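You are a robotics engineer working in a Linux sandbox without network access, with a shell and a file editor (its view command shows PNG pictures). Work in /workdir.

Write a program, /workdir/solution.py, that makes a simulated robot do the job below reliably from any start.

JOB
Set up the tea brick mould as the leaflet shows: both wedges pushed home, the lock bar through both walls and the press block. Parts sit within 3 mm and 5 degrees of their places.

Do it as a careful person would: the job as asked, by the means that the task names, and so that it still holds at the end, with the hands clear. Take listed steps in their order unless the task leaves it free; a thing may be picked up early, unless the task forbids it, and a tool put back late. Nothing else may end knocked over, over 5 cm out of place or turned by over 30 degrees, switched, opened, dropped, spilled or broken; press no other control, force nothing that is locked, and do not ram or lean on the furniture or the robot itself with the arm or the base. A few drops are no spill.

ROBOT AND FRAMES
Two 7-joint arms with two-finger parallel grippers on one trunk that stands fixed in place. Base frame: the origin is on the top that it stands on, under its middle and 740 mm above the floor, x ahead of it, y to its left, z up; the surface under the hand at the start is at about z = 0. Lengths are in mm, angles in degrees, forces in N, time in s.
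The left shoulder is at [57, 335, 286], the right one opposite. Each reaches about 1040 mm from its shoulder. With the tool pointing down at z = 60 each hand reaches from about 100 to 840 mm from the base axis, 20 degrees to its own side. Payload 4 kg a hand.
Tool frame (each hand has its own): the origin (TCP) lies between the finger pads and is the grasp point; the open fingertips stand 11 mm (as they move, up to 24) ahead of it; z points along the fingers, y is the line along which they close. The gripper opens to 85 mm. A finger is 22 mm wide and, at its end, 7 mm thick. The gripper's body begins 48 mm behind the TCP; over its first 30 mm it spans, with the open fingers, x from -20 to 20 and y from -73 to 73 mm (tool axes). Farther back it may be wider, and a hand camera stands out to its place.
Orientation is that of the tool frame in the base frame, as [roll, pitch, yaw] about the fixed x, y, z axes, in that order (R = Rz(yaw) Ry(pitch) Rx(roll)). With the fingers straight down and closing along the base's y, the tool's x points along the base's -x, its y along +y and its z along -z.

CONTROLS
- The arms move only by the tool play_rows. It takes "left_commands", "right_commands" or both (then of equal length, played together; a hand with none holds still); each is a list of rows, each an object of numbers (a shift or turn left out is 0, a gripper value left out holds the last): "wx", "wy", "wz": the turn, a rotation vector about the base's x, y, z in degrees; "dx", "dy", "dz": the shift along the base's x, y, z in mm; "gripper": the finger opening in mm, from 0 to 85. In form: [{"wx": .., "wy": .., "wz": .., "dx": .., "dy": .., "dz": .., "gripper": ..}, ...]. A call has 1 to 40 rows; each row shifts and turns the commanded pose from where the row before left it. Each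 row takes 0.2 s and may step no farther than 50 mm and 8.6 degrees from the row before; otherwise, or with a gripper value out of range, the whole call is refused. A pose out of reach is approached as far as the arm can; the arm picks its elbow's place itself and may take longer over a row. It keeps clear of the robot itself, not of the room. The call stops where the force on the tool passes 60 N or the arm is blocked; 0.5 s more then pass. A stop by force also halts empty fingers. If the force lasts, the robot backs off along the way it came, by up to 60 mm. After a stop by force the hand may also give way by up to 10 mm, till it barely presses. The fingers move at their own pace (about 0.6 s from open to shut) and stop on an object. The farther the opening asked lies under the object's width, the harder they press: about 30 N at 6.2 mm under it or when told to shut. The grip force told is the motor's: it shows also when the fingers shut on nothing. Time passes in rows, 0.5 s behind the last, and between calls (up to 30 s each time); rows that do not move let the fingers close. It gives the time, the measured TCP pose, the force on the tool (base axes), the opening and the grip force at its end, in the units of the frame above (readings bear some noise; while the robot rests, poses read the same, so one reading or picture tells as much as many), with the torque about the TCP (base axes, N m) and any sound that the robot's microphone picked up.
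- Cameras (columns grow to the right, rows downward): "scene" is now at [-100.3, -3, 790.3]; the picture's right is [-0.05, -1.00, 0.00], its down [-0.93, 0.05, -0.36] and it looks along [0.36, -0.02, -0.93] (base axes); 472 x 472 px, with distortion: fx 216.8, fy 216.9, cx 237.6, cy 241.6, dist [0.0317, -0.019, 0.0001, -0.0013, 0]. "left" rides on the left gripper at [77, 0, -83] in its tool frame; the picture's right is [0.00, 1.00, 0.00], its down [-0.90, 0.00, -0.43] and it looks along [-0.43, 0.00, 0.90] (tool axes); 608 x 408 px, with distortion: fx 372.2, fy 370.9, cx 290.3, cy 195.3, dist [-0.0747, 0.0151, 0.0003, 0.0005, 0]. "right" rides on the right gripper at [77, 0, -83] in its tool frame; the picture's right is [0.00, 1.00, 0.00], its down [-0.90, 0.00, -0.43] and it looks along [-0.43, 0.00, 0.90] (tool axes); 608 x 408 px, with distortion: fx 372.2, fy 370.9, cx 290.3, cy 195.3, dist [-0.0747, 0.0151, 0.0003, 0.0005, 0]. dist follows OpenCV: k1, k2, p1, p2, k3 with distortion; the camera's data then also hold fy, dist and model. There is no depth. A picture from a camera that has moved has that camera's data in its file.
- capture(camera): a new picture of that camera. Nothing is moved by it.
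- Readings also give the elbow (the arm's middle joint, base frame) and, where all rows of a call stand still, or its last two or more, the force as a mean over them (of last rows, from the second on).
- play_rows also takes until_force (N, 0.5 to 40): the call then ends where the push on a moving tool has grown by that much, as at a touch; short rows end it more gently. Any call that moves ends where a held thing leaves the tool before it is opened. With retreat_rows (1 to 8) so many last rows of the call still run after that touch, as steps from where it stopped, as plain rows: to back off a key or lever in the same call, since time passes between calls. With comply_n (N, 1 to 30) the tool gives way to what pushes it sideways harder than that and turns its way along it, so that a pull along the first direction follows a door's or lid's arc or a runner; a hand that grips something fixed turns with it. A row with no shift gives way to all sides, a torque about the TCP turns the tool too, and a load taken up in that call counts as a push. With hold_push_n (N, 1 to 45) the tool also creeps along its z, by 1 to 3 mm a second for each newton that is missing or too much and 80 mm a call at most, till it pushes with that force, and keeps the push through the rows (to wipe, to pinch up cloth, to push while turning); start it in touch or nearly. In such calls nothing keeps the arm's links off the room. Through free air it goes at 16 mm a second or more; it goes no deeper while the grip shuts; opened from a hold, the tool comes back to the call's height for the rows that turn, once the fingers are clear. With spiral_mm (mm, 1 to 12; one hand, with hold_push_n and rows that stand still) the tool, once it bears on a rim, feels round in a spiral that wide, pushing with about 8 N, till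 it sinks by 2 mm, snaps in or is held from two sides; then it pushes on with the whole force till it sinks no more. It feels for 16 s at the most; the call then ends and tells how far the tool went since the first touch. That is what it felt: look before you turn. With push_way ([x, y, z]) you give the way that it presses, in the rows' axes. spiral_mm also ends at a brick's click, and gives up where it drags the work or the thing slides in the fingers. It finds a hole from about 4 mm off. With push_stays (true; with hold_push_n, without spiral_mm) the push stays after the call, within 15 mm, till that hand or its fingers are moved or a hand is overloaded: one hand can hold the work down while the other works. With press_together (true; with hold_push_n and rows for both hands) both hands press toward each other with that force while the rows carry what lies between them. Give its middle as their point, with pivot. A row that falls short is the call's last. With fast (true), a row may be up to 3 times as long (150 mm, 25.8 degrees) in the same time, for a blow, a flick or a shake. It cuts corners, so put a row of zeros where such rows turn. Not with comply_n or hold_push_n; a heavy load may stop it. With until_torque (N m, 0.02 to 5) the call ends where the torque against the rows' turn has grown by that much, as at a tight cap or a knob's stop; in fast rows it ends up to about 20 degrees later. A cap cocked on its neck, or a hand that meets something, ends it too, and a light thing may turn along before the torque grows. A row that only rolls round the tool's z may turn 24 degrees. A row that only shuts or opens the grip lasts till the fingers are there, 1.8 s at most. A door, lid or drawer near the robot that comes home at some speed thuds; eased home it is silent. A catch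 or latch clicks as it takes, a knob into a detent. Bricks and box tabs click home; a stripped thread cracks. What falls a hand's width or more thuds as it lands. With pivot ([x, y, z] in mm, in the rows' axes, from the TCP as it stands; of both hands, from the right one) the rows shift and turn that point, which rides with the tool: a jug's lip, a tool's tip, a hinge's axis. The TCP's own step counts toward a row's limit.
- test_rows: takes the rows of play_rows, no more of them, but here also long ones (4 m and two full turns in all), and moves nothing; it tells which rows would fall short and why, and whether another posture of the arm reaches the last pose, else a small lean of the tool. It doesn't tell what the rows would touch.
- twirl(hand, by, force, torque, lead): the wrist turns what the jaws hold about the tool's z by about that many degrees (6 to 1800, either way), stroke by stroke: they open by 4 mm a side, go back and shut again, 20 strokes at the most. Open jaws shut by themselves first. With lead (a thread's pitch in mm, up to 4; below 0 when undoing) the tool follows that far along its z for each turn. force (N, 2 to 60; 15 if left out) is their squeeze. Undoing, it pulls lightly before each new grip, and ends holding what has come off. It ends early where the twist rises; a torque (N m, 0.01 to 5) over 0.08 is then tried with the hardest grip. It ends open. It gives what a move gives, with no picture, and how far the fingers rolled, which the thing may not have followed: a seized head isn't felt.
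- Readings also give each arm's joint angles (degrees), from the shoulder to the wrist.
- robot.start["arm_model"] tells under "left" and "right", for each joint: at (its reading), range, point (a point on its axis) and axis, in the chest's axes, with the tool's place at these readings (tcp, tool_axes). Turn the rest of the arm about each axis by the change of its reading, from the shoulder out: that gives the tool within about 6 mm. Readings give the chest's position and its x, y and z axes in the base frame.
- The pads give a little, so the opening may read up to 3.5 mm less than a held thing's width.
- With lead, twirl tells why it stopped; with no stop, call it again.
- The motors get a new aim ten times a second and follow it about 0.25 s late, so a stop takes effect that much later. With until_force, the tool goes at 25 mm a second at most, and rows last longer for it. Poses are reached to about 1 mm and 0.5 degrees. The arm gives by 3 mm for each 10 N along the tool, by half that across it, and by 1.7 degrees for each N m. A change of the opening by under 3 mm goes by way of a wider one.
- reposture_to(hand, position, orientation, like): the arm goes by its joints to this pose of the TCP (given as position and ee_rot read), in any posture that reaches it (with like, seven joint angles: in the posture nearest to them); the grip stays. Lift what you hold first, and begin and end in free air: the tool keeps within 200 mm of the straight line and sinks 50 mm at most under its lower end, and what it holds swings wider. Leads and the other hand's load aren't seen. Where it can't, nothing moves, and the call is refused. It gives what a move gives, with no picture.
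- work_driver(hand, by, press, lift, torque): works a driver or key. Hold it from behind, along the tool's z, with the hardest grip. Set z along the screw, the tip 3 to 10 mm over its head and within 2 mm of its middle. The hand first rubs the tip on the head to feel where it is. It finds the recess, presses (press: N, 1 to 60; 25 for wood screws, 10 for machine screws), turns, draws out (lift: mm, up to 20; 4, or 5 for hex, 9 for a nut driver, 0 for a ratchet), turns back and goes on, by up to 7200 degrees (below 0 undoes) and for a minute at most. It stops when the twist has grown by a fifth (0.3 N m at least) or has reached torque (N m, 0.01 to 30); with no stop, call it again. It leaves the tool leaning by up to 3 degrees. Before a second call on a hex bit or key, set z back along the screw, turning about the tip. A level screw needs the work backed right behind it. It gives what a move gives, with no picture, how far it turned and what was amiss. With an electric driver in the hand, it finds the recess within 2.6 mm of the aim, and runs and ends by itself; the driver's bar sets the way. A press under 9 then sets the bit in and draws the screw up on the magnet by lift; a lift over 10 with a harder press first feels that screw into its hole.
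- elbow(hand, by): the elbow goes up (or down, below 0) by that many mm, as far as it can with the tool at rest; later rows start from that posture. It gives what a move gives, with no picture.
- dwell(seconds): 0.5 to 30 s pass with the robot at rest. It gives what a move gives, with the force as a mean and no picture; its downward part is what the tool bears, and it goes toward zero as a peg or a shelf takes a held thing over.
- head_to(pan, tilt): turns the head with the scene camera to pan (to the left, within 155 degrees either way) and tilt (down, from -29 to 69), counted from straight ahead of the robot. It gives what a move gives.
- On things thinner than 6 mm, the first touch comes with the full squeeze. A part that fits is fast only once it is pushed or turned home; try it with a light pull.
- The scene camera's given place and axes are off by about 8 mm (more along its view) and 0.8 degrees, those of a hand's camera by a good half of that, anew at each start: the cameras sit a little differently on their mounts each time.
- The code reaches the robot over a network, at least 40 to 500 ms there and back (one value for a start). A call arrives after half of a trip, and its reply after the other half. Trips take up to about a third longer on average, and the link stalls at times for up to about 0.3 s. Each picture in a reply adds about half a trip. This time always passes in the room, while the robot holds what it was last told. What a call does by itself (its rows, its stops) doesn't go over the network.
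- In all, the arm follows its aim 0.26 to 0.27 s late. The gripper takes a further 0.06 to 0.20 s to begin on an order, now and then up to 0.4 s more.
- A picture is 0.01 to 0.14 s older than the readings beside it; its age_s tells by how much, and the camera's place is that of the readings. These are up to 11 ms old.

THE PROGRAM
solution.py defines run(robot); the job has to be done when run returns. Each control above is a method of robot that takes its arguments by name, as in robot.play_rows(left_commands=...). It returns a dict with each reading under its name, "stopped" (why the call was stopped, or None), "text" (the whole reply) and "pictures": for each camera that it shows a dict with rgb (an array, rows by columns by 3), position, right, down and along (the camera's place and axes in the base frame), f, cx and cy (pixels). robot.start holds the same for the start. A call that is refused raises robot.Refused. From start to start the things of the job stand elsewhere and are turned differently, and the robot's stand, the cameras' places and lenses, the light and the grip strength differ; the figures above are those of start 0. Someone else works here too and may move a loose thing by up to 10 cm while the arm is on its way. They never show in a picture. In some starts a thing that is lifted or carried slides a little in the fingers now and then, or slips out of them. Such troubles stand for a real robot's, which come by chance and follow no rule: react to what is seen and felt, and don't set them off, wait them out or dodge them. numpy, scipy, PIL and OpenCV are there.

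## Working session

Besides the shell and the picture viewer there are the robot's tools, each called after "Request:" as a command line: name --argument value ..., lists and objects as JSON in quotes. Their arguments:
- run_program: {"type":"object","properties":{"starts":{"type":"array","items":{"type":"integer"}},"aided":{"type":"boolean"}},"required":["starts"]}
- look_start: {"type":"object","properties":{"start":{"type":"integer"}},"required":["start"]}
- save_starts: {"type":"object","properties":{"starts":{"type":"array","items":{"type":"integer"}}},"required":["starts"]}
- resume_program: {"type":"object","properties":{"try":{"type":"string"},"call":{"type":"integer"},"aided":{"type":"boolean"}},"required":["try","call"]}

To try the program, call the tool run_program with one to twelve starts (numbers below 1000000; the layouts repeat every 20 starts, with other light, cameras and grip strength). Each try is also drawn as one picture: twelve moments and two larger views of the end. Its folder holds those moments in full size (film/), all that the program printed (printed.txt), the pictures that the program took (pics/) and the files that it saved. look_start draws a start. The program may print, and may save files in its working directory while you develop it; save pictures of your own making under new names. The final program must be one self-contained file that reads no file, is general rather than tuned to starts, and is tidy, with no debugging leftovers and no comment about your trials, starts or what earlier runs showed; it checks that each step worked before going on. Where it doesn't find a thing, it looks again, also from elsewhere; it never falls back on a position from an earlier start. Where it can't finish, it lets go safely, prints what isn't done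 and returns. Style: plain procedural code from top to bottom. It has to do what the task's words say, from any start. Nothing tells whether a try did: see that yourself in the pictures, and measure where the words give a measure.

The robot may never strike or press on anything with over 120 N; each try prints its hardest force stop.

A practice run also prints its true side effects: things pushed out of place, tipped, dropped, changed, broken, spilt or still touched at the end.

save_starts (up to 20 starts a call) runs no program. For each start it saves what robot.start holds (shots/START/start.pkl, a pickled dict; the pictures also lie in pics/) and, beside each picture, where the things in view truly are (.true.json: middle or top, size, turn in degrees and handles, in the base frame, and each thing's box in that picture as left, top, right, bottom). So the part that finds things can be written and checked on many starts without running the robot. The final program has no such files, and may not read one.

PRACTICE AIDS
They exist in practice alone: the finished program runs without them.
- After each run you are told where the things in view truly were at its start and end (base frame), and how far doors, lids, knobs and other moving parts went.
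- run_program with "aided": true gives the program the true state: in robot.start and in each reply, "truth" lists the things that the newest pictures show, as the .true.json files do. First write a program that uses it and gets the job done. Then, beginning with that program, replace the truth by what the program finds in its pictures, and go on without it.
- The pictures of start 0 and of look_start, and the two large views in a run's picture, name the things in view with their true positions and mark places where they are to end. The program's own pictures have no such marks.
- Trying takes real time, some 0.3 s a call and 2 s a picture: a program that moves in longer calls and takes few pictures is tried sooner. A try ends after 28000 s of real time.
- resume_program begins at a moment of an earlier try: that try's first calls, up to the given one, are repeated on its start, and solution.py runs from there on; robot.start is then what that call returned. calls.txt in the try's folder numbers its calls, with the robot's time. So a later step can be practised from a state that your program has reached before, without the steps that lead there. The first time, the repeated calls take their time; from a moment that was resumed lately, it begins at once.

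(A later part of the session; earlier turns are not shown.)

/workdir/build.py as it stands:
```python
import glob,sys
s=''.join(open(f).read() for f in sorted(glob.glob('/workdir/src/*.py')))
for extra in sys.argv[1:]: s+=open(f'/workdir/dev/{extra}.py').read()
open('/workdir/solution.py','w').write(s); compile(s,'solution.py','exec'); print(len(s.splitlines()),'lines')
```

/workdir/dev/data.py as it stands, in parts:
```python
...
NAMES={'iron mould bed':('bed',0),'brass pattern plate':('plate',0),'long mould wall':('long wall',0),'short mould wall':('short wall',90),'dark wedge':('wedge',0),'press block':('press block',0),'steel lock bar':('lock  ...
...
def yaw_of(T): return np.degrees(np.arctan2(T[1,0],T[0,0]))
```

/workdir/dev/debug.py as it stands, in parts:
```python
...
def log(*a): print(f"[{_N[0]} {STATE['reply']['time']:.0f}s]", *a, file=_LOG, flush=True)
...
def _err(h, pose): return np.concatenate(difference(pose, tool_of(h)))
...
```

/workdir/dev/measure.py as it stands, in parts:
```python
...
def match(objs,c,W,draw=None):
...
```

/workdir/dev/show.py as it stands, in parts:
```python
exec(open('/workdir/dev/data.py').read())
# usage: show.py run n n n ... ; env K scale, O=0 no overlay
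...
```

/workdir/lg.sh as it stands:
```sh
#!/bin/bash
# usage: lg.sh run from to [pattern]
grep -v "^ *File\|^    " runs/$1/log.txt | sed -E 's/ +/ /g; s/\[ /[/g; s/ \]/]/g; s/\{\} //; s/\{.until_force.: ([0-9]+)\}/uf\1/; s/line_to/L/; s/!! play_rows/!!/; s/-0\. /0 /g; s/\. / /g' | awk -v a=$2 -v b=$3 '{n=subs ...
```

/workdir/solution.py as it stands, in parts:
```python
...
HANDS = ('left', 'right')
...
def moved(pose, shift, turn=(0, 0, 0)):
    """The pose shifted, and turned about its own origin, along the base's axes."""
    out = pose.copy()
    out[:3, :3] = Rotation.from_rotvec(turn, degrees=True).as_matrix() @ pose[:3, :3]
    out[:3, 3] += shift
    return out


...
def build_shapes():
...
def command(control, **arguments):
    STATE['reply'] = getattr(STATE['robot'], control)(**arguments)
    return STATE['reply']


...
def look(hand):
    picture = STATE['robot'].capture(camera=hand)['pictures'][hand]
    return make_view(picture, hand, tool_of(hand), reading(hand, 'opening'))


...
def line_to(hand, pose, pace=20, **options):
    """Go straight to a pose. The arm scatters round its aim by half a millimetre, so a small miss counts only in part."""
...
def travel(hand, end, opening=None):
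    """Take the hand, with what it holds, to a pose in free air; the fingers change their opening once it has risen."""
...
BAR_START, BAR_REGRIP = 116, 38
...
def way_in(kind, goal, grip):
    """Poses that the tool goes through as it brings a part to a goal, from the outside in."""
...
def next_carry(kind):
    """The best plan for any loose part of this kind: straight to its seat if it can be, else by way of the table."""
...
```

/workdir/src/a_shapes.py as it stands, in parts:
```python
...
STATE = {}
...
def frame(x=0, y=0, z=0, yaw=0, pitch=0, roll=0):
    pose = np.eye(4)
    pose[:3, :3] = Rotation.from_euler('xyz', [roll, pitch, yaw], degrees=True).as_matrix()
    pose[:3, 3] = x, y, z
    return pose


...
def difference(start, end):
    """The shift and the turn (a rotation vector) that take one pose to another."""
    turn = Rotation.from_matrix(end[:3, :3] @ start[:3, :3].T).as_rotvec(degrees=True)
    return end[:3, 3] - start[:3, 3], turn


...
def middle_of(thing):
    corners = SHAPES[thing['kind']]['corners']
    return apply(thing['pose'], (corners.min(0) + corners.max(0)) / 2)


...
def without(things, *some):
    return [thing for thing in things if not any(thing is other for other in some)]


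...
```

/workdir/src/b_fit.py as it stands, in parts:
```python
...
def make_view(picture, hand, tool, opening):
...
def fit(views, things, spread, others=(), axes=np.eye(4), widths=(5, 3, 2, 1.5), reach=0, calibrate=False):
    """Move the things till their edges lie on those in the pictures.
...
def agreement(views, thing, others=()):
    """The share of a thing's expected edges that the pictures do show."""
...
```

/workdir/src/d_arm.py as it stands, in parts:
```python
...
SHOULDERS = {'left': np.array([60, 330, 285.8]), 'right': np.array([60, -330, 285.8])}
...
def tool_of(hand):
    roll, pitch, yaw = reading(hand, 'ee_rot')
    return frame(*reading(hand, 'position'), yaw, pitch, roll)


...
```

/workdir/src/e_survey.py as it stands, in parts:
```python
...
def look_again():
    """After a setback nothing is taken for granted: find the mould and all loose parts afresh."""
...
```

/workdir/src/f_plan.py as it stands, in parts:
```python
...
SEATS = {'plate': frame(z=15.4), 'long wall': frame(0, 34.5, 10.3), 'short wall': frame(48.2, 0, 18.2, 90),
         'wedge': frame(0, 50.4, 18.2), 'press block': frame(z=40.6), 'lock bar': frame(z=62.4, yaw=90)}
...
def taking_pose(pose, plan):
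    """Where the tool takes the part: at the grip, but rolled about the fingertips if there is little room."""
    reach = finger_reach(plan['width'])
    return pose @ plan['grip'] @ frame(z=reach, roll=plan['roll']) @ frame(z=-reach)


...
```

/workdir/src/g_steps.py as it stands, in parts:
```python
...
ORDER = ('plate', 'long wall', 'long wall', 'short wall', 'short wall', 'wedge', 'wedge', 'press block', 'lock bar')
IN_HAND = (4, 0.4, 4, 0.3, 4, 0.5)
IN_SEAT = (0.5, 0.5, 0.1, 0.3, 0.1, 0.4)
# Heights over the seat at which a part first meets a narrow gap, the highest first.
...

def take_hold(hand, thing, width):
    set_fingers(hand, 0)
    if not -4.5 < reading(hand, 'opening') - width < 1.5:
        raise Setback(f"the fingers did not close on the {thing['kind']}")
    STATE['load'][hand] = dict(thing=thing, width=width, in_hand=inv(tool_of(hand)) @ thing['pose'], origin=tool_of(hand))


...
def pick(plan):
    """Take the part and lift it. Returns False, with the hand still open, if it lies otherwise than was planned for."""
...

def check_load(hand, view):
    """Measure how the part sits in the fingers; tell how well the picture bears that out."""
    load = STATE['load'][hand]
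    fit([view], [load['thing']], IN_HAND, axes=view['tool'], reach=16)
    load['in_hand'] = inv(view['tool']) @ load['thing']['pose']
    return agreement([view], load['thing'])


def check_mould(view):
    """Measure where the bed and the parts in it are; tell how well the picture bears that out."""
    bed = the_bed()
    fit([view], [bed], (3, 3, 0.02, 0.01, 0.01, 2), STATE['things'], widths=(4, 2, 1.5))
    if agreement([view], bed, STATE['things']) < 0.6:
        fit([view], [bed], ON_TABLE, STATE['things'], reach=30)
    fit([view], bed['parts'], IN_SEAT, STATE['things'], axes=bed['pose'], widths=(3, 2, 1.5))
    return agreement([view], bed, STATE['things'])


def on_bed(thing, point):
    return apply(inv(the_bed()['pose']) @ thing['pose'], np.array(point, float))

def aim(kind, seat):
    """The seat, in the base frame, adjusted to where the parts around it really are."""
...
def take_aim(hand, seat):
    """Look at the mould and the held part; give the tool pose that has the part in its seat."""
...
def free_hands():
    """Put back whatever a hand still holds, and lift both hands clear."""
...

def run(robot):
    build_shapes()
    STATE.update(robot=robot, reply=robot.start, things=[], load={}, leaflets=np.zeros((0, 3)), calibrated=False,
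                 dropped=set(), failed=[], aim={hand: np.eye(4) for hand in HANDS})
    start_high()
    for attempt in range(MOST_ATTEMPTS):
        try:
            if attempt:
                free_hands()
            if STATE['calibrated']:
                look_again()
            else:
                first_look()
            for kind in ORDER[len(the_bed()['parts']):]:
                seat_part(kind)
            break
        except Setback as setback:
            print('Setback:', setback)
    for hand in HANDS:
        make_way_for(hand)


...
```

View /tmp/a.png

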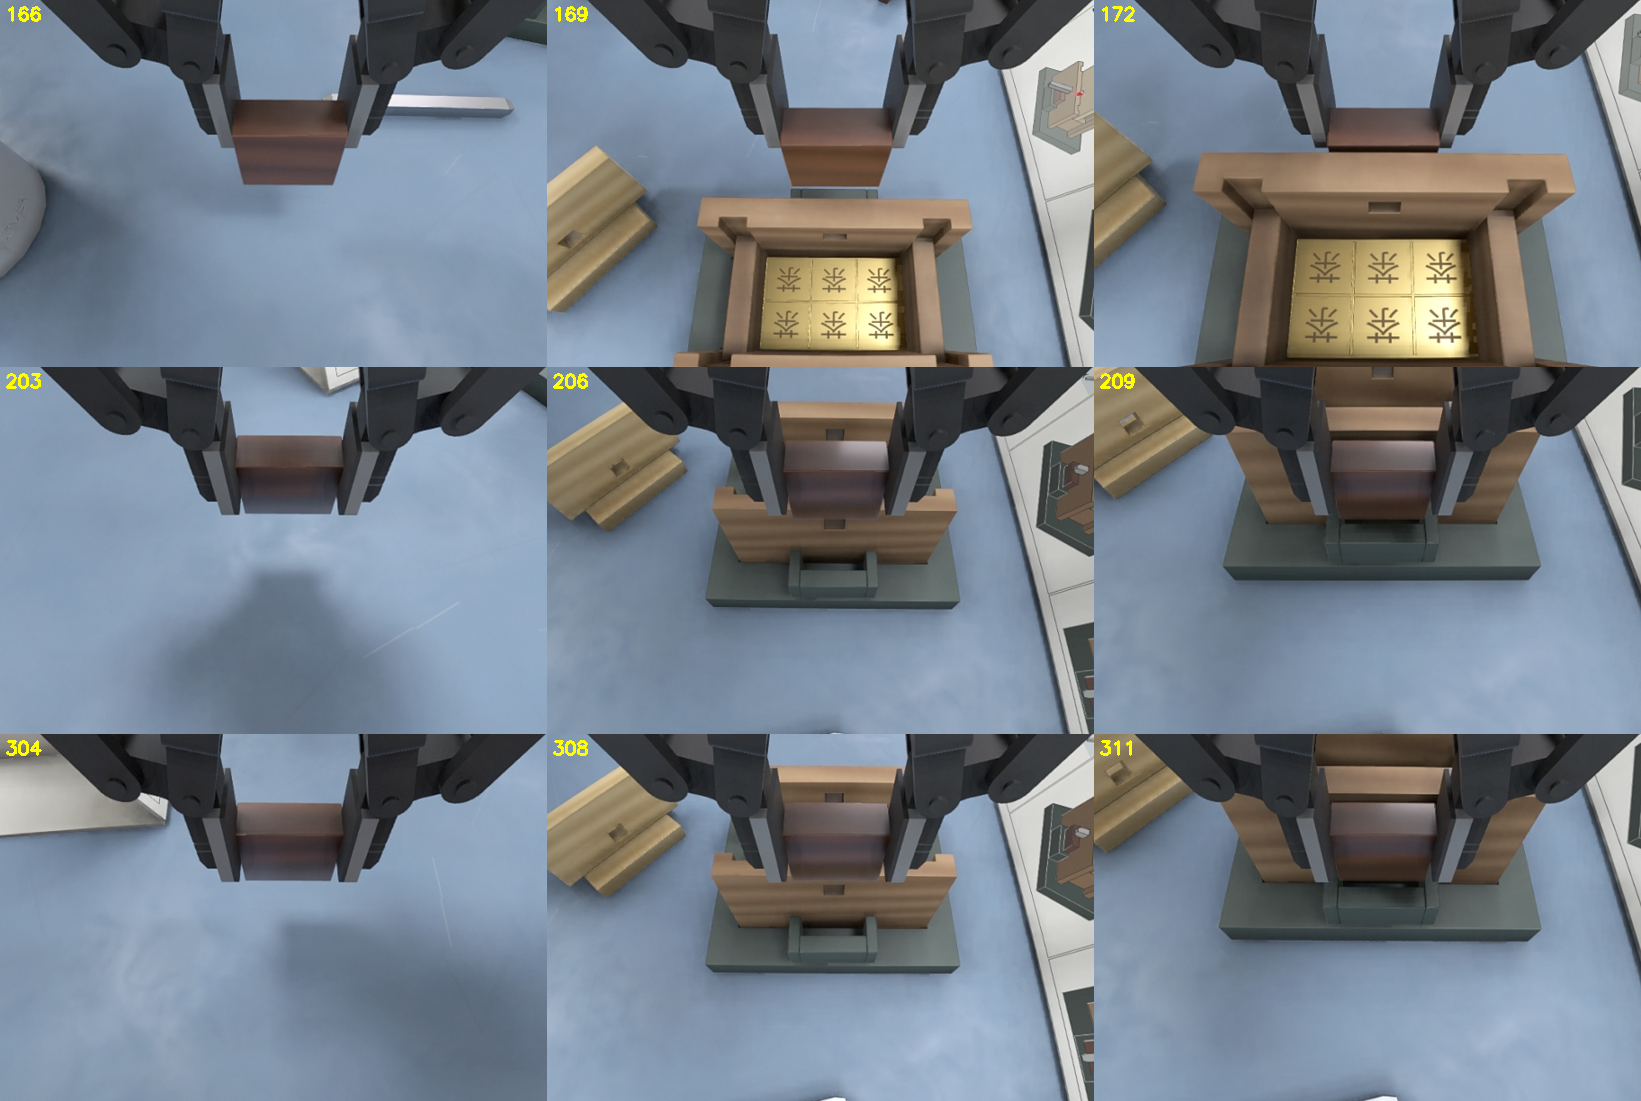

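```bash
cd /workdir && export OMP_NUM_THREADS=1 OPENBLAS_NUM_THREADS=1; python - <<'EOF'
p='src/g_steps.py'; s=open(p).read()
s=s.replace("""IN_HAND = (4, 0.4, 4, 0.3, 4, 0.5)
""","""# How far a held part may be off if it has kept its place in the fingers, if it has slid down, and if it was pushed about.
HELD_FAST, SLID, PUSHED = (0.2, 0.3, 0.1, 0.1, 0.1, 0.4), (0.2, 0.3, 4, 0.2, 4, 0.4), (4, 0.3, 4, 0.2, 8, 0.4)
""")
s=s.replace("""    STATE['load'][hand] = dict(thing=thing, width=width, in_hand=inv(tool_of(hand)) @ thing['pose'], origin=tool_of(hand))
""","""    STATE['load'][hand] = dict(thing=thing, width=width, in_hand=inv(grip), gripped=inv(grip), origin=tool_of(hand))
""").replace("def take_hold(hand, thing, width):","def take_hold(hand, thing, width, grip):")
s=s.replace("""    take_hold(hand, thing, width)
    STATE['load'][hand]['in_hand'] = inv(plan['grip'])
""","""    shift, turn = difference(np.eye(4), inv(taking_pose(thing['pose'], plan)) @ tool_of(hand))
    take_hold(hand, thing, width, plan['grip'] @ frame(shift[0], 0, shift[2], pitch=turn[1]))
""")
a=s.index("def check_load"); b=s.index("def check_mould")
s=s[:a]+'''def check_load(hand, view):
    """Measure how the part sits in the fingers; tell how well the picture bears that out.

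    The part is taken to sit as it was gripped unless another pose fits the picture clearly better.
    """
    load, tool, results = STATE['load'][hand], view['tool'], []
    others = without(STATE['things'], load['thing'])
    level = frame(yaw=np.degrees(np.arctan2(-tool[0, 1], tool[1, 1])))
    for start, spread, reach, handicap in (('gripped', HELD_FAST, 0, 0), ('in_hand', HELD_FAST, 0, 0.1),
                                           ('in_hand', SLID, 16, 0.2), ('in_hand', PUSHED, 24, 0.3)):
        trial = dict(load['thing'], pose=tool @ load[start])
        fit([view], [trial], spread, others, axes=level, reach=reach)
        score = agreement([view], trial, others)
        results.append((score - handicap, score, trial['pose']))
    _, score, load['thing']['pose'] = max(results, key=lambda result: result[0])
    load['in_hand'] = inv(tool) @ load['thing']['pose']
    return score


'''+s[b:]
open(p,'w').write(s)
EOF
cat > dev/t7.py <<'EOF'
exec(open('/workdir/dev/data.py').read())
import re
np.set_printoptions(precision=1,suppress=True,linewidth=200)
# replay check_load over a run's pictures; print only those with a notable error or a low score
for run_ in sys.argv[1:]:
    D=pickle.load(open(f'runs/{run_}/views.pkl','rb')); V={v['n']:v for v in D['views']}
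    E=[]
    for l in open(f'runs/{run_}/log.txt'):
        m=re.match(r'\[(\d+) \d+s\] next_carry ==== (.*) (left|right) grip \[(.*?)\]',l)
        if m:
            g=list(map(float,m[4].split())); grip=frame(*g[:3],g[5],g[4],g[3]); kind=m[2]
            t=dict(kind=kind,pose=np.eye(4)); STATE['load']={m[3]:dict(thing=t,in_hand=inv(grip),gripped=inv(grip))}
        m=re.match(r'\[(\d+) \d+s\] check_load',l)
        if m:
            v=V[int(m[1])]; STATE['mount']=dict(v['mount']); view=make_view(v['pic'],v['hand'],v['tool'],v['opening'])
            STATE['things']=[x for x in v['things'] if x['placed']]
            r=check_load(v['hand'],view)
            d=np.concatenate(difference(inv(grip),inv(view['tool'])@t['pose']))
            out=f"{m[1]} {kind[:6]} {r:.2f} {d[[0,2,4]]}"
            tt=[x for x in (v['truth'] or []) if x['name'] in NAMES and NAMES[x['name']][0]==kind]
            if tt:
                x=min(tt,key=lambda x:norm(x['centre']-middle_of(t))); e=view['tool'][:3,:3].T@(middle_of(t)-x['centre']); out+=f" e{e} tilt {np.degrees(np.arccos(min(1,t['pose'][2,2]))):.0f}/{x['tilt']}"
                E.append(e)
                if abs(e).max()>1.2 or r<0.6 or abs(d[2])>1: print(re.sub(' +',' ',out))
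    print(run_,len(E),'rms',np.sqrt(np.mean(np.square(E),0)))
EOF
python dev/t7.py 016_start7 016_start9 016_start1 | cut -c1-170
```

```text
209 wedge 0.92 [-0.8 3.7 2. ] e[-0. -0.6 0.6] tilt 2/3
212 wedge 0.89 [0.3 5.6 4.8] e[-0.1 0.5 0.2] tilt 3/4
215 wedge 0.78 [0.3 5.6 4.8] e[-0.3 -0.3 0.2] tilt 0/1
250 wedge 0.49 [0. 0. 0.] e[-0.1 -0.3 0.2] tilt 0/2
272 wedge 0.57 [ 0.2 0. -0. ] e[0.2 0.4 0.5] tilt 0/1
323 lock b 0.86 [-0.2 2.8 -3. ] e[ 0.4 -0.3 2.5] tilt 3/0
016_start7 36 rms [0.4 0.4 0.7]
169 wedge 0.74 [-2.1 5.9 -2.5] e[-0.8 -0.5 2. ] tilt 1/2
172 wedge 0.88 [-2.6 4.8 -4. ] e[-0.3 0.5 0.3] tilt 1/1
176 wedge 0.88 [-2.6 4.8 -4. ] e[ 0.3 -0.2 1.1] tilt 3/2
180 wedge 0.86 [-2.6 4.8 -4. ] e[-0.2 -0.1 0.9] tilt 3/2
184 wedge 0.89 [-2.6 4.8 -4. ] e[ 0.1 -0. 1.1] tilt 1/1
206 wedge 0.74 [0.5 3.1 1. ] e[-0.2 0.2 0.6] tilt 1/2
209 wedge 0.82 [1.2 3.3 3.3] e[-1.4 -0.2 0.6] tilt 0/1
016_start9 38 rms [0.4 0.3 0.6]
44 plate 0.60 [ 0.6 0. -0. ] e[-0.3 0.5 -0.1] tilt 0/0
70 plate 0.85 [-1. -1.5 0.8] e[ 0.3 0. -1.2] tilt 1/0
74 plate 0.75 [-1. -1.5 0.8] e[-0.4 -0.8 -0.7] tilt 0/1
77 plate 0.76 [-0.9 -1.5 0.7] e[ 0.5 -0. -1.4] tilt 0/1
120 long w 0.85 [ 0.3 5.6 -0.6] e[ 0.3 -0.3 0.2] tilt 0/0
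123 long w 0.88 [ 0.6 5.6 -0.6] e[-0.3 -0.4 0.5] tilt 0/1
127 long w 0.88 [ 0.6 5.6 -0.6] e[-0.1 0.2 -0.3] tilt 1/0
142 short 0.73 [ 0.1 0. -0. ] e[-1. -0.3 -1.3] tilt 0/0
231 wedge 0.84 [-2.1 -1.2 -0.6] e[-0.4 -0.2 0.6] tilt 1/0
234 wedge 0.86 [-2.6 1.3 2.1] e[-2. -0.1 1.7] tilt 3/2
237 wedge 0.72 [-2.6 1.3 2.1] e[-2.7 -0.5 1.6] tilt 0/0
016_start1 28 rms [0.8 0.4 0.8]
```

```bash
cd /workdir && export OMP_NUM_THREADS=1 OPENBLAS_NUM_THREADS=1; cat > dev/mkresume.py <<'EOF'
# usage: mkresume.py RUN CALL BODYFILE  -> solution.py that restores STATE as at that call and runs body()
import sys,pickle,base64,zlib,subprocess
D=pickle.load(open(f'/workdir/runs/{sys.argv[1]}/views.pkl','rb')); st=D['states'][int(sys.argv[2])]
blob=base64.b64encode(zlib.compress(pickle.dumps(st))).decode()
open('/workdir/dev/_resume.py','w').write(f'''

import base64, zlib
def _run(robot):
    build_shapes()
    STATE.update(fresh_state(robot))
    STATE.update(pickle.loads(zlib.decompress(base64.b64decode("{blob}"))))
    _N[0] = {sys.argv[2]}
    body()
'''+open(sys.argv[3]).read())
subprocess.run(['python','/workdir/build.py','debug','_resume'])
EOF
python - <<'EOF'
p='src/g_steps.py'; s=open(p).read()
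s=s.replace("""def run(robot):
    build_shapes()
    STATE.update(robot=robot, reply=robot.start, things=[], load={}, leaflets=np.zeros((0, 3)), calibrated=False,
                 dropped=set(), failed=[], aim={hand: np.eye(4) for hand in HANDS})
""","""def fresh_state(robot):
    return dict(robot=robot, reply=robot.start, things=[], load={}, leaflets=np.zeros((0, 3)), calibrated=False,
                dropped=set(), failed=[], aim={hand: np.eye(4) for hand in HANDS})


def run(robot):
    build_shapes()
    STATE.update(fresh_state(robot))
""")
open(p,'w').write(s)
EOF
cat > dev/x_bar.py <<'EOF'
def body():
    plan = next_carry('lock bar'); hand, goal = plan['hand'], plan['goal']
    while not pick(plan): plan = next_carry('lock bar')
    load = STATE['load'][hand]; load['in_hand'] = load['gripped']
    travel(hand, way_in('lock bar', goal, inv(load['in_hand']))[0])
    home = take_aim(hand, goal['seat'])
    outward = aim('lock bar', goal['seat'])[:3, 0] * goal['side']
    across = np.transpose([np.cross(outward, (0, 0, 1)), (0, 0, 1)])
    line_to(hand, moved(home, BAR_START * outward), 4, until_force=5)
    for off, opt in [((0, 0), {}), ((0, 1.5), {}), ((0, 1.5), dict(comply_n=1)), ((0, -2), {}), ((0, -2), dict(comply_n=1)), ((2, 0), {}), ((2, 0), dict(comply_n=1)), ((2, 2.5), dict(comply_n=2))]:
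        log('######', off, opt)
        h = moved(take_aim(hand, goal['seat']), across @ off)
        line_to(hand, moved(h, (BAR_START - 2) * outward), 4, until_force=5)
        line_to(hand, moved(h, BAR_REGRIP * outward), 3, until_force=6, **opt)
        r = command('dwell', seconds=1.0); log('mean force', r[hand + '_wrist_force'], r[hand + '_moment'])
        look(hand); log('truth', [(t['centre'], t['yaw'], t['tilt']) for t in STATE['truth'] if 'bar' in t['name'] or 'bed' in t['name']])
        out = difference(home, tool_of(hand))[0] @ outward
        line_to(hand, moved(tool_of(hand), (BAR_START - out) * outward), 5)
EOF
python dev/mkresume.py 016_start9 373 dev/x_bar.py; sed -n '370,376p' runs/016_start9/calls.txt | cut -c1-150
```

```text
1400 lines
370 990.1 s play_rows
371 991.7 s play_rows
372 994.4 s play_rows
373 994.6 s capture
374 996.6 s play_rows
375 1005.0 s reposture_to
376 1005.2 s capture
```

Request:
resume_program --try "016_start9" --call 373 --aided true

```text
start 9: the program ran to its end; ended at 1151 s after 62 calls; force stops 0; side effects: mould bar is still touched; picture: runs/017_start9/film.png
truly, at the start (base frame, mm): iron mould bed middle [330.0, 9.0, 19.0], turned -174.0 degrees; brass pattern plate middle [295.0, 237.0, 6.0], turned 56.0 degrees; long mould wall middle [412.0, 198.0, 36.0], turned -80.0 degrees; short mould wall middle [187.0, 159.0, 18.0], turned -155.0 degrees; dark wedge middle [356.0, 333.0, 19.0], turned 62.0 degrees; long mould wall middle [394.0, -160.0, 36.0], turned -76.0 degrees; short mould wall middle [414.0, -295.0, 18.0], turned 119.0 degrees; dark wedge middle [233.0, -260.0, 19.0], turned 19.0 degrees; press block middle [153.0, 30.0, 31.0], turned 56.0 degrees; steel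 lock bar middle [293.0, -162.0, 5.0], turned -71.0 degrees; brick mould leaflet middle [575.0, 37.0, 133.0], turned -85.0 degrees
truly, at the end (base frame, mm): iron mould bed middle [330.0, 9.0, 19.0], turned -174.0 degrees; long mould wall middle [327.0, 44.0, 46.0], turned 6.0 degrees; dark wedge middle [335.0, -41.0, 37.0], turned -174.0 degrees; long mould wall middle [334.0, -25.0, 46.0], turned -174.0 degrees; short mould wall middle [283.0, 4.0, 36.0], turned -174.0 degrees; dark wedge middle [325.0, 59.0, 37.0], turned 6.0 degrees; press block middle [331.0, 10.0, 71.0], turned -174.0 degrees; steel lock bar middle [320.0, 126.0, 70.0], turned -174.0 degrees; brick mould leaflet middle [575.0, 37.0, 133.0], turned -85.0 degrees; glass flask middle [295.0, -700.0, 60.0], turned -90.0 degrees; leaf basket middle [360.0, -830.0, 27.0], turned -90.0 degrees; tea flask leaflet middle [539.0, -700.0, 133.0], turned -90.0 degrees; grip sleeve middle [255.0, -565.0, 28.0], turned -90.0 degrees; bamboo flask cap middle [375.0, -585.0, 17.0], turned -90.0 degrees
```

```bash
cd /workdir; W=200 ./lg.sh 017_start9 380 500 "###|uf6|mean|truth|check_load|SETB|!!"
```

```text
[382 1016s] check_load 0.79 in_hand [-20.1 0.2 26.9 -180 -0.1 179.6]
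[386 1035s] check_load 0.79 in_hand [-20.2 0.1 26.9 180 -0.1 -180.]
[387 1039s] ###### (0, 0) {}
[388 1039s] check_load 0.78 in_hand [-20.2 0.1 26.9 180 -0.1 -179.9]
[390 1047s] L (3,) uf6 err [-1.1 0.1 0.1 -0.2 0.1 -0.2] F [0.0, -0.7, -2.3] op 10.0
[391 1049s] mean force [0.0, -0.5, -2.7] [0.15, 0.03, -0.03]
[392 1049s] truth [([330.0, 9.0, 19.0], -174.0, 0), ([326.0, 46.0, 68.0], -175.0, 0)]
[393 1053s] ###### (0, 1.5) {}
[394 1053s] check_load 0.77 in_hand [-20.2 0.1 26.9 180 -0.1 -180.]
[396 1055s] !! touch [0.4, 1.5, -3.3] []
[396 1061s] L (3,) uf6 err [-0.9 13.1 -0.1 0 0.1 -0.2] F [0.4, 1.5, -3.3] op 10.0
[397 1062s] mean force [-0.9, 1.7, -3.7] [0.2, 0.04, -0.02]
[398 1062s] truth [([330.0, 9.0, 19.0], -174.0, 0), ([326.0, 59.0, 69.0], -174.0, 0)]
[399 1067s] ###### (0, 1.5) {'comply_n': 1}
[400 1067s] check_load 0.77 in_hand [-20.2 0.1 26.9 180 -0.1 -180.]
[403 1077s] mean force [-0.1, 0.7, -0.9] [0.02, -0.02, -0.03]
[404 1077s] truth [([330.0, 9.0, 19.0], -174.0, 0), ([326.0, 46.0, 68.0], -174.0, 0)]
[405 1081s] ###### (0, -2) {}
[406 1081s] check_load 0.76 in_hand [-20.2 0.1 26.9 180 -0.1 -180.]
[408 1083s] !! touch [-0.4, -0.4, 0.4] []
[408 1087s] L (3,) uf6 err [-3.8 38.1 -0.2 0 0 -0.1] F [-0.4, -0.4, 0.4] op 10.0
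[409 1088s] mean force [0.4, -0.5, -0.1] [-0.03, 0.0, 0.0]
[410 1088s] truth [([330.0, 9.0, 19.0], -174.0, 0), ([323.0, 85.0, 66.0], -174.0, 1)]
[411 1092s] ###### (0, -2) {'comply_n': 1}
[412 1092s] check_load 0.78 in_hand [-20.1 0.1 26.9 180 -0.1 -179.9]
[415 1102s] mean force [-0.3, 0.8, -0.9] [0.02, -0.01, -0.01]
[416 1102s] truth [([330.0, 9.0, 19.0], -174.0, 0), ([326.0, 46.0, 66.0], -174.0, 1)]
[417 1106s] ###### (2, 0) {}
[418 1106s] check_load 0.77 in_hand [-20.1 0.1 26.9 180 -0.1 -179.9]
[420 1115s] L (3,) uf6 err [-0.4 0.5 0.1 0.1 0 0.2] F [-0.9, 0.8, -1.2] op 10.0
[421 1116s] mean force [-2.2, 0.3, -1.4] [0.08, 0.05, -0.08]
[422 1116s] truth [([330.0, 9.0, 19.0], -174.0, 0), ([328.0, 47.0, 68.0], -174.0, 1)]
[423 1121s] ###### (2, 0) {'comply_n': 1}
[424 1121s] check_load 0.77 in_hand [-20.1 0.1 26.9 180 -0.1 -179.9]
[427 1131s] mean force [-1.1, -0.9, -1.1] [0.01, 0.06, 0.0]
[428 1131s] truth [([330.0, 9.0, 19.0], -174.0, 0), ([328.0, 47.0, 67.0], -175.0, 1)]
[429 1136s] ###### (2, 2.5) {'comply_n': 2}
[430 1136s] check_load 0.76 in_hand [-20.1 0.1 26.9 180 -0.1 -179.9]
[433 1146s] mean force [0.4, 0.1, -2.3] [0.12, 0.0, 0.02]
[434 1146s] truth [([330.0, 9.0, 19.0], -174.0, 0), ([328.0, 47.0, 69.0], -174.0, 1)]
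```

```bash
cd /workdir && export OMP_NUM_THREADS=1 OPENBLAS_NUM_THREADS=1; python - <<'EOF'
s=open('dev/x_bar.py').read()
a=s.index("    for off, opt in"); b=s.index("        log('######'")
s=s[:a]+"    for off, opt in [(o, dict(comply_n=1)) for o in ((0, -0.6), (0, 3), (0, -3.5), (0, 5), (0, -5.5), (3.5, -0.6), (-5, -0.6), (-2.5, -3))]:\n"+s[b:]
s=s.replace("log('mean force',","log('mean force', _err(hand, moved(h, BAR_REGRIP * outward)),")
open('dev/x_bar.py','w').write(s)
EOF
python dev/mkresume.py 016_start9 373 dev/x_bar.py
```

```text
1400 lines
```

Request:
resume_program --try "016_start9" --call 373 --aided true

```text
start 9: the program ran to its end; ended at 1022 s after 10 calls; force stops 0; side effects: none; picture: runs/018_start9/film.png
truly, at the start (base frame, mm): iron mould bed middle [330.0, 9.0, 19.0], turned -174.0 degrees; brass pattern plate middle [295.0, 237.0, 6.0], turned 56.0 degrees; long mould wall middle [412.0, 198.0, 36.0], turned -80.0 degrees; short mould wall middle [187.0, 159.0, 18.0], turned -155.0 degrees; dark wedge middle [356.0, 333.0, 19.0], turned 62.0 degrees; long mould wall middle [394.0, -160.0, 36.0], turned -76.0 degrees; short mould wall middle [414.0, -295.0, 18.0], turned 119.0 degrees; dark wedge middle [233.0, -260.0, 19.0], turned 19.0 degrees; press block middle [153.0, 30.0, 31.0], turned 56.0 degrees; steel lock bar middle [293.0, -162.0, 5.0], turned -71.0 degrees; brick mould leaflet middle [575.0, 37.0, 133.0], turned -85.0 degrees
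truly, at the end (base frame, mm): iron mould bed middle [330.0, 9.0, 19.0], turned -174.0 degrees; long mould wall middle [327.0, 43.0, 46.0], turned 6.0 degrees; short mould wall middle [378.0, 14.0, 36.0], turned -174.0 degrees; dark wedge middle [335.0, -41.0, 37.0], turned -174.0 degrees; long mould wall middle [334.0, -25.0, 46.0], turned -174.0 degrees; short mould wall middle [283.0, 4.0, 36.0], turned -174.0 degrees; dark wedge middle [325.0, 59.0, 37.0], turned 6.0 degrees; press block middle [331.0, 9.0, 71.0], turned -174.0 degrees; steel lock bar middle [293.0, -164.0, 5.0], turned -71.0 degrees; flask collar middle [350.0, -485.0, 15.0], turned -90.0 degrees; glass flask middle [295.0, -700.0, 60.0], turned -90.0 degrees; brick mould leaflet middle [575.0, 37.0, 133.0], turned -85.0 degrees; leaf basket middle [360.0, -830.0, 27.0], turned -90.0 degrees; tea flask leaflet middle [539.0, -700.0, 133.0], turned -90.0 degrees; grip sleeve middle [255.0, -565.0, 28.0], turned -90.0 degrees; bamboo flask cap middle [375.0, -585.0, 17.0], turned -90.0 degrees
CRASH e, pace) + pause(2), **options)
  File "solution.py", line 661, in play
    follow_load(hand)
    ~~~~~~~~~~~^^^^^^
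  File "solution.py", line 652, in follow_load
    raise Setback(f"the {load['thing']['kind']} slipped out of the fingers")
<run_path>.Setback: the lock bar slipped out of the fingers
```

```bash
cd /workdir; W=200 ./lg.sh 018_start9 380 500 "###|mean|truth|check_load|SETB|!!"
```

```text
[382 1016s] check_load 0.75 in_hand [-19.8 0.1 27.3 -180 -0.1 179.8]
[383 1016s] !! None [-0.6, 0.3, 0.8] ['heard: thud']
[383 1022s] L SETBACK the lock bar slipped out of the fingers
[383 1022s] travel SETBACK the lock bar slipped out of the fingers
```

```bash
cd /workdir && export OMP_NUM_THREADS=1 OPENBLAS_NUM_THREADS=1; python - <<'EOF'
s=open('dev/x_bar.py').read()
a=s.index("    home = take_aim")
s='''def body():
    while True:
        try:
            plan = next_carry('lock bar'); hand, goal = plan['hand'], plan['goal']
            if not pick(plan): continue
            load = STATE['load'][hand]
            travel(hand, way_in('lock bar', goal, inv(load['in_hand']))[0])
            break
        except Setback:
            free_hands(); look_again()
'''+s[a:]
open('dev/x_bar.py','w').write(s)
EOF
python dev/mkresume.py 016_start9 373 dev/x_bar.py
```

```text
1405 lines
```

Request:
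resume_program --try "016_start9" --call 373 --aided true

```text
start 9: the program ran to its end; ended at 1197 s after 86 calls; force stops 0; side effects: mould bar is still touched; picture: runs/019_start9/film.png
truly, at the start (base frame, mm): iron mould bed middle [330.0, 9.0, 19.0], turned -174.0 degrees; brass pattern plate middle [295.0, 237.0, 6.0], turned 56.0 degrees; long mould wall middle [412.0, 198.0, 36.0], turned -80.0 degrees; short mould wall middle [187.0, 159.0, 18.0], turned -155.0 degrees; dark wedge middle [356.0, 333.0, 19.0], turned 62.0 degrees; long mould wall middle [394.0, -160.0, 36.0], turned -76.0 degrees; short mould wall middle [414.0, -295.0, 18.0], turned 119.0 degrees; dark wedge middle [233.0, -260.0, 19.0], turned 19.0 degrees; press block middle [153.0, 30.0, 31.0], turned 56.0 degrees; steel lock bar middle [293.0, -162.0, 5.0], turned -71.0 degrees; brick mould leaflet middle [575.0, 37.0, 133.0], turned -85.0 degrees
truly, at the end (base frame, mm): iron mould bed middle [330.0, 9.0, 19.0], turned -174.0 degrees; long mould wall middle [326.0, 44.0, 46.0], turned 6.0 degrees; short mould wall middle [378.0, 13.0, 36.0], turned -174.0 degrees; dark wedge middle [335.0, -41.0, 37.0], turned -174.0 degrees; long mould wall middle [334.0, -25.0, 46.0], turned -174.0 degrees; short mould wall middle [283.0, 3.0, 36.0], turned -174.0 degrees; dark wedge middle [325.0, 59.0, 37.0], turned 6.0 degrees; press block middle [330.0, 10.0, 71.0], turned -174.0 degrees; steel lock bar middle [318.0, 124.0, 67.0], turned -82.0 degrees; brick mould leaflet middle [575.0, 37.0, 133.0], turned -85.0 degrees; glass flask middle [295.0, -700.0, 60.0], turned -90.0 degrees; leaf basket middle [360.0, -830.0, 27.0], turned -90.0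 degrees; tea flask leaflet middle [539.0, -700.0, 133.0], turned -90.0 degrees; grip sleeve middle [255.0, -565.0, 28.0], turned -90.0 degrees; bamboo flask cap middle [375.0, -585.0, 17.0], turned -90.0 degrees
```

```bash
cd /workdir; W=200 ./lg.sh 019_start9 380 500 "###|mean|truth|check_load|SETB|!!"
```

```text
[381 1014s] !! stopped in row 8 (left hand): the held thing left the tool; the commanded pose is now the measured one [0.3, 0.5, 0.0] []
[381 1017s] L SETBACK the lock bar slipped out of the fingers
[381 1017s] pick SETBACK the lock bar slipped out of the fingers
[406 1091s] check_load 0.77 in_hand [-19.5 0.2 27.2 180 -0.2 -180.]
[410 1111s] check_load 0.78 in_hand [-19.5 0.1 27.2 180 -0.2 -179.9]
[411 1115s] ###### (0, -0.6) {'comply_n': 1}
[412 1115s] check_load 0.77 in_hand [-19.5 0.1 27.2 180 -0.2 -179.9]
[415 1124s] mean force [0.4 0.5 -0.2 0 0 0.] [-0.3, 0.2, -2.0] [0.02, 0.0, -0.02]
[416 1124s] truth [([330.0, 9.0, 19.0], -174.0, 0), ([327.0, 47.0, 67.0], -93.0, 90)]
[417 1129s] ###### (0, 3) {'comply_n': 1}
[418 1129s] check_load 0.77 in_hand [-19.5 0.1 27.2 180 -0.2 -180.]
[421 1139s] mean force [-0.2 1 -2.5 1 0.1 -0.1] [0.0, -0.4, -1.3] [0.04, -0.01, -0.04]
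[422 1139s] truth [([330.0, 9.0, 19.0], -174.0, 0), ([327.0, 48.0, 68.0], 96.0, 90)]
[423 1144s] ###### (0, -3.5) {'comply_n': 1}
[424 1144s] check_load 0.78 in_hand [-19.5 0.1 27.2 180 -0.2 -180.]
[426 1146s] !! touch [-0.3, 1.1, 0.5] []
[427 1149s] mean force [-7.5 66.8 0.6 0.1 -0.3 0.] [-0.8, 0.8, 0.3] [-0.05, 0.01, 0.0]
[428 1149s] truth [([330.0, 9.0, 19.0], -174.0, 0), ([319.0, 113.0, 65.0], -36.0, 90)]
[429 1152s] ###### (0, 5) {'comply_n': 1}
[430 1152s] check_load 0.77 in_hand [-19.5 0.1 27.2 180 -0.2 -180.]
[432 1154s] !! touch [0.3, 0.9, -1.4] []
[433 1157s] mean force [-7.2 65.9 -0.4 0.8 0.4 0.2] [-0.5, 0.4, -2.6] [0.11, -0.02, -0.02]
[434 1157s] truth [([330.0, 9.0, 19.0], -174.0, 0), ([319.0, 113.0, 72.0], 131.0, 90)]
[435 1159s] ###### (0, -5.5) {'comply_n': 1}
[436 1159s] check_load 0.77 in_hand [-19.5 0.1 27.2 180 -0.2 -179.9]
[438 1162s] !! touch [-0.8, 1.4, -1.0] []
[439 1165s] mean force [-7.2 67.4 -0.1 0 0 0.3] [-0.3, 1.9, 0.0] [0.01, -0.03, -0.02]
[440 1165s] truth [([330.0, 9.0, 19.0], -174.0, 0), ([319.0, 114.0, 62.0], -93.0, 90)]
[441 1167s] ###### (3.5, -0.6) {'comply_n': 1}
[442 1167s] check_load 0.77 in_hand [-19.5 0.1 27.2 180 -0.2 -180.]
[444 1169s] !! touch [-0.1, 1.9, -0.5] []
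[445 1173s] mean force [-7.3 67 -0.3 0.3 0.1 0.6] [-0.4, 1.0, -0.8] [0.06, -0.02, 0.01]
[446 1173s] truth [([330.0, 9.0, 19.0], -174.0, 0), ([323.0, 114.0, 66.0], 171.0, 90)]
[447 1175s] ###### (-5, -0.6) {'comply_n': 1}
[448 1175s] check_load 0.77 in_hand [-19.5 0.1 27.2 180 -0.2 -180.]
[450 1177s] !! touch [0.1, 0.9, -1.1] []
[451 1180s] mean force [-7.4 67 0 0.2 0.2 0.1] [-1.4, 1.8, -1.3] [0.04, 0.03, -0.04]
[452 1180s] truth [([330.0, 9.0, 19.0], -174.0, 0), ([314.0, 113.0, 67.0], -159.0, 90)]
[453 1183s] ###### (-2.5, -3) {'comply_n': 1}
[454 1183s] check_load 0.76 in_hand [-19.5 0.1 27.2 180 -0.2 -179.9]
[457 1193s] mean force [1.6 0.5 2.4 -0.2 0 0.2] [-0.2, 1.1, -1.6] [0.03, -0.01, -0.02]
[458 1193s] truth [([330.0, 9.0, 19.0], -174.0, 0), ([326.0, 46.0, 67.0], -83.0, 90)]
```

```bash
cd /workdir && export OMP_NUM_THREADS=1 OPENBLAS_NUM_THREADS=1; cat > /tmp/l.py <<'EOF'
exec(open('/workdir/dev/data.py').read())
F=pickle.load(open('dev/survey_fit.pkl','rb'))
for n in range(20):
    b=F[n][1][0]['pose']; ws=[(b@frame(yaw=t)@SEATS['wedge'])[:2,3] for t in (0,180)]
    print(n,b[:2,3].round(),round(yaw_of(b)),[[round(norm(w-SHOULDERS[h][:2])) for h in HANDS] for w in ws])
EOF
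python /tmp/l.py; python - <<'EOF'
import cv2
im=cv2.imread('/workdir/shots/3/pics/000_scene.png'); cv2.imwrite('/tmp/a.png',cv2.resize(im[90:350,60:400],None,fx=3,fy=3,interpolation=cv2.INTER_CUBIC))
EOF
```

```text
0 [194.  90.] 112 [[274, 410], [286, 475]]
1 [311.  29.] -93 [[428, 467], [360, 413]]
2 [ 330. -112.] 107 [[508, 301], [533, 395]]
3 [214. 427.] -77 [[230, 795], [135, 752]]
4 [271.  20.] 179 [[417, 365], [335, 453]]
5 [ 314. -122.] -89 [[544, 369], [497, 290]]
6 [253. -97.] 9 [[420, 338], [517, 272]]
7 [266.  76.] -94 [[363, 478], [295, 438]]
8 [199. -42.] -19 [[360, 370], [437, 270]]
9 [330.   9.] -174 [[462, 399], [379, 471]]
10 [219. 123.] 85 [[230, 471], [298, 495]]
11 [300. -30.] -10 [[397, 429], [470, 341]]
12 [273.  11.] -89 [[413, 432], [359, 377]]
13 [316. -17.] -94 [[465, 436], [400, 378]]
14 [ 298. -104.] -82 [[515, 371], [479, 289]]
15 [278. -22.] -96 [[447, 405], [385, 355]]
16 [301. -14.] -92 [[453, 428], [392, 371]]
17 [184.   7.] -168 [[395, 318], [296, 403]]
18 [273.  47.] -173 [[399, 394], [311, 475]]
19 [202. -32.] 151 [[423, 280], [359, 380]]
```

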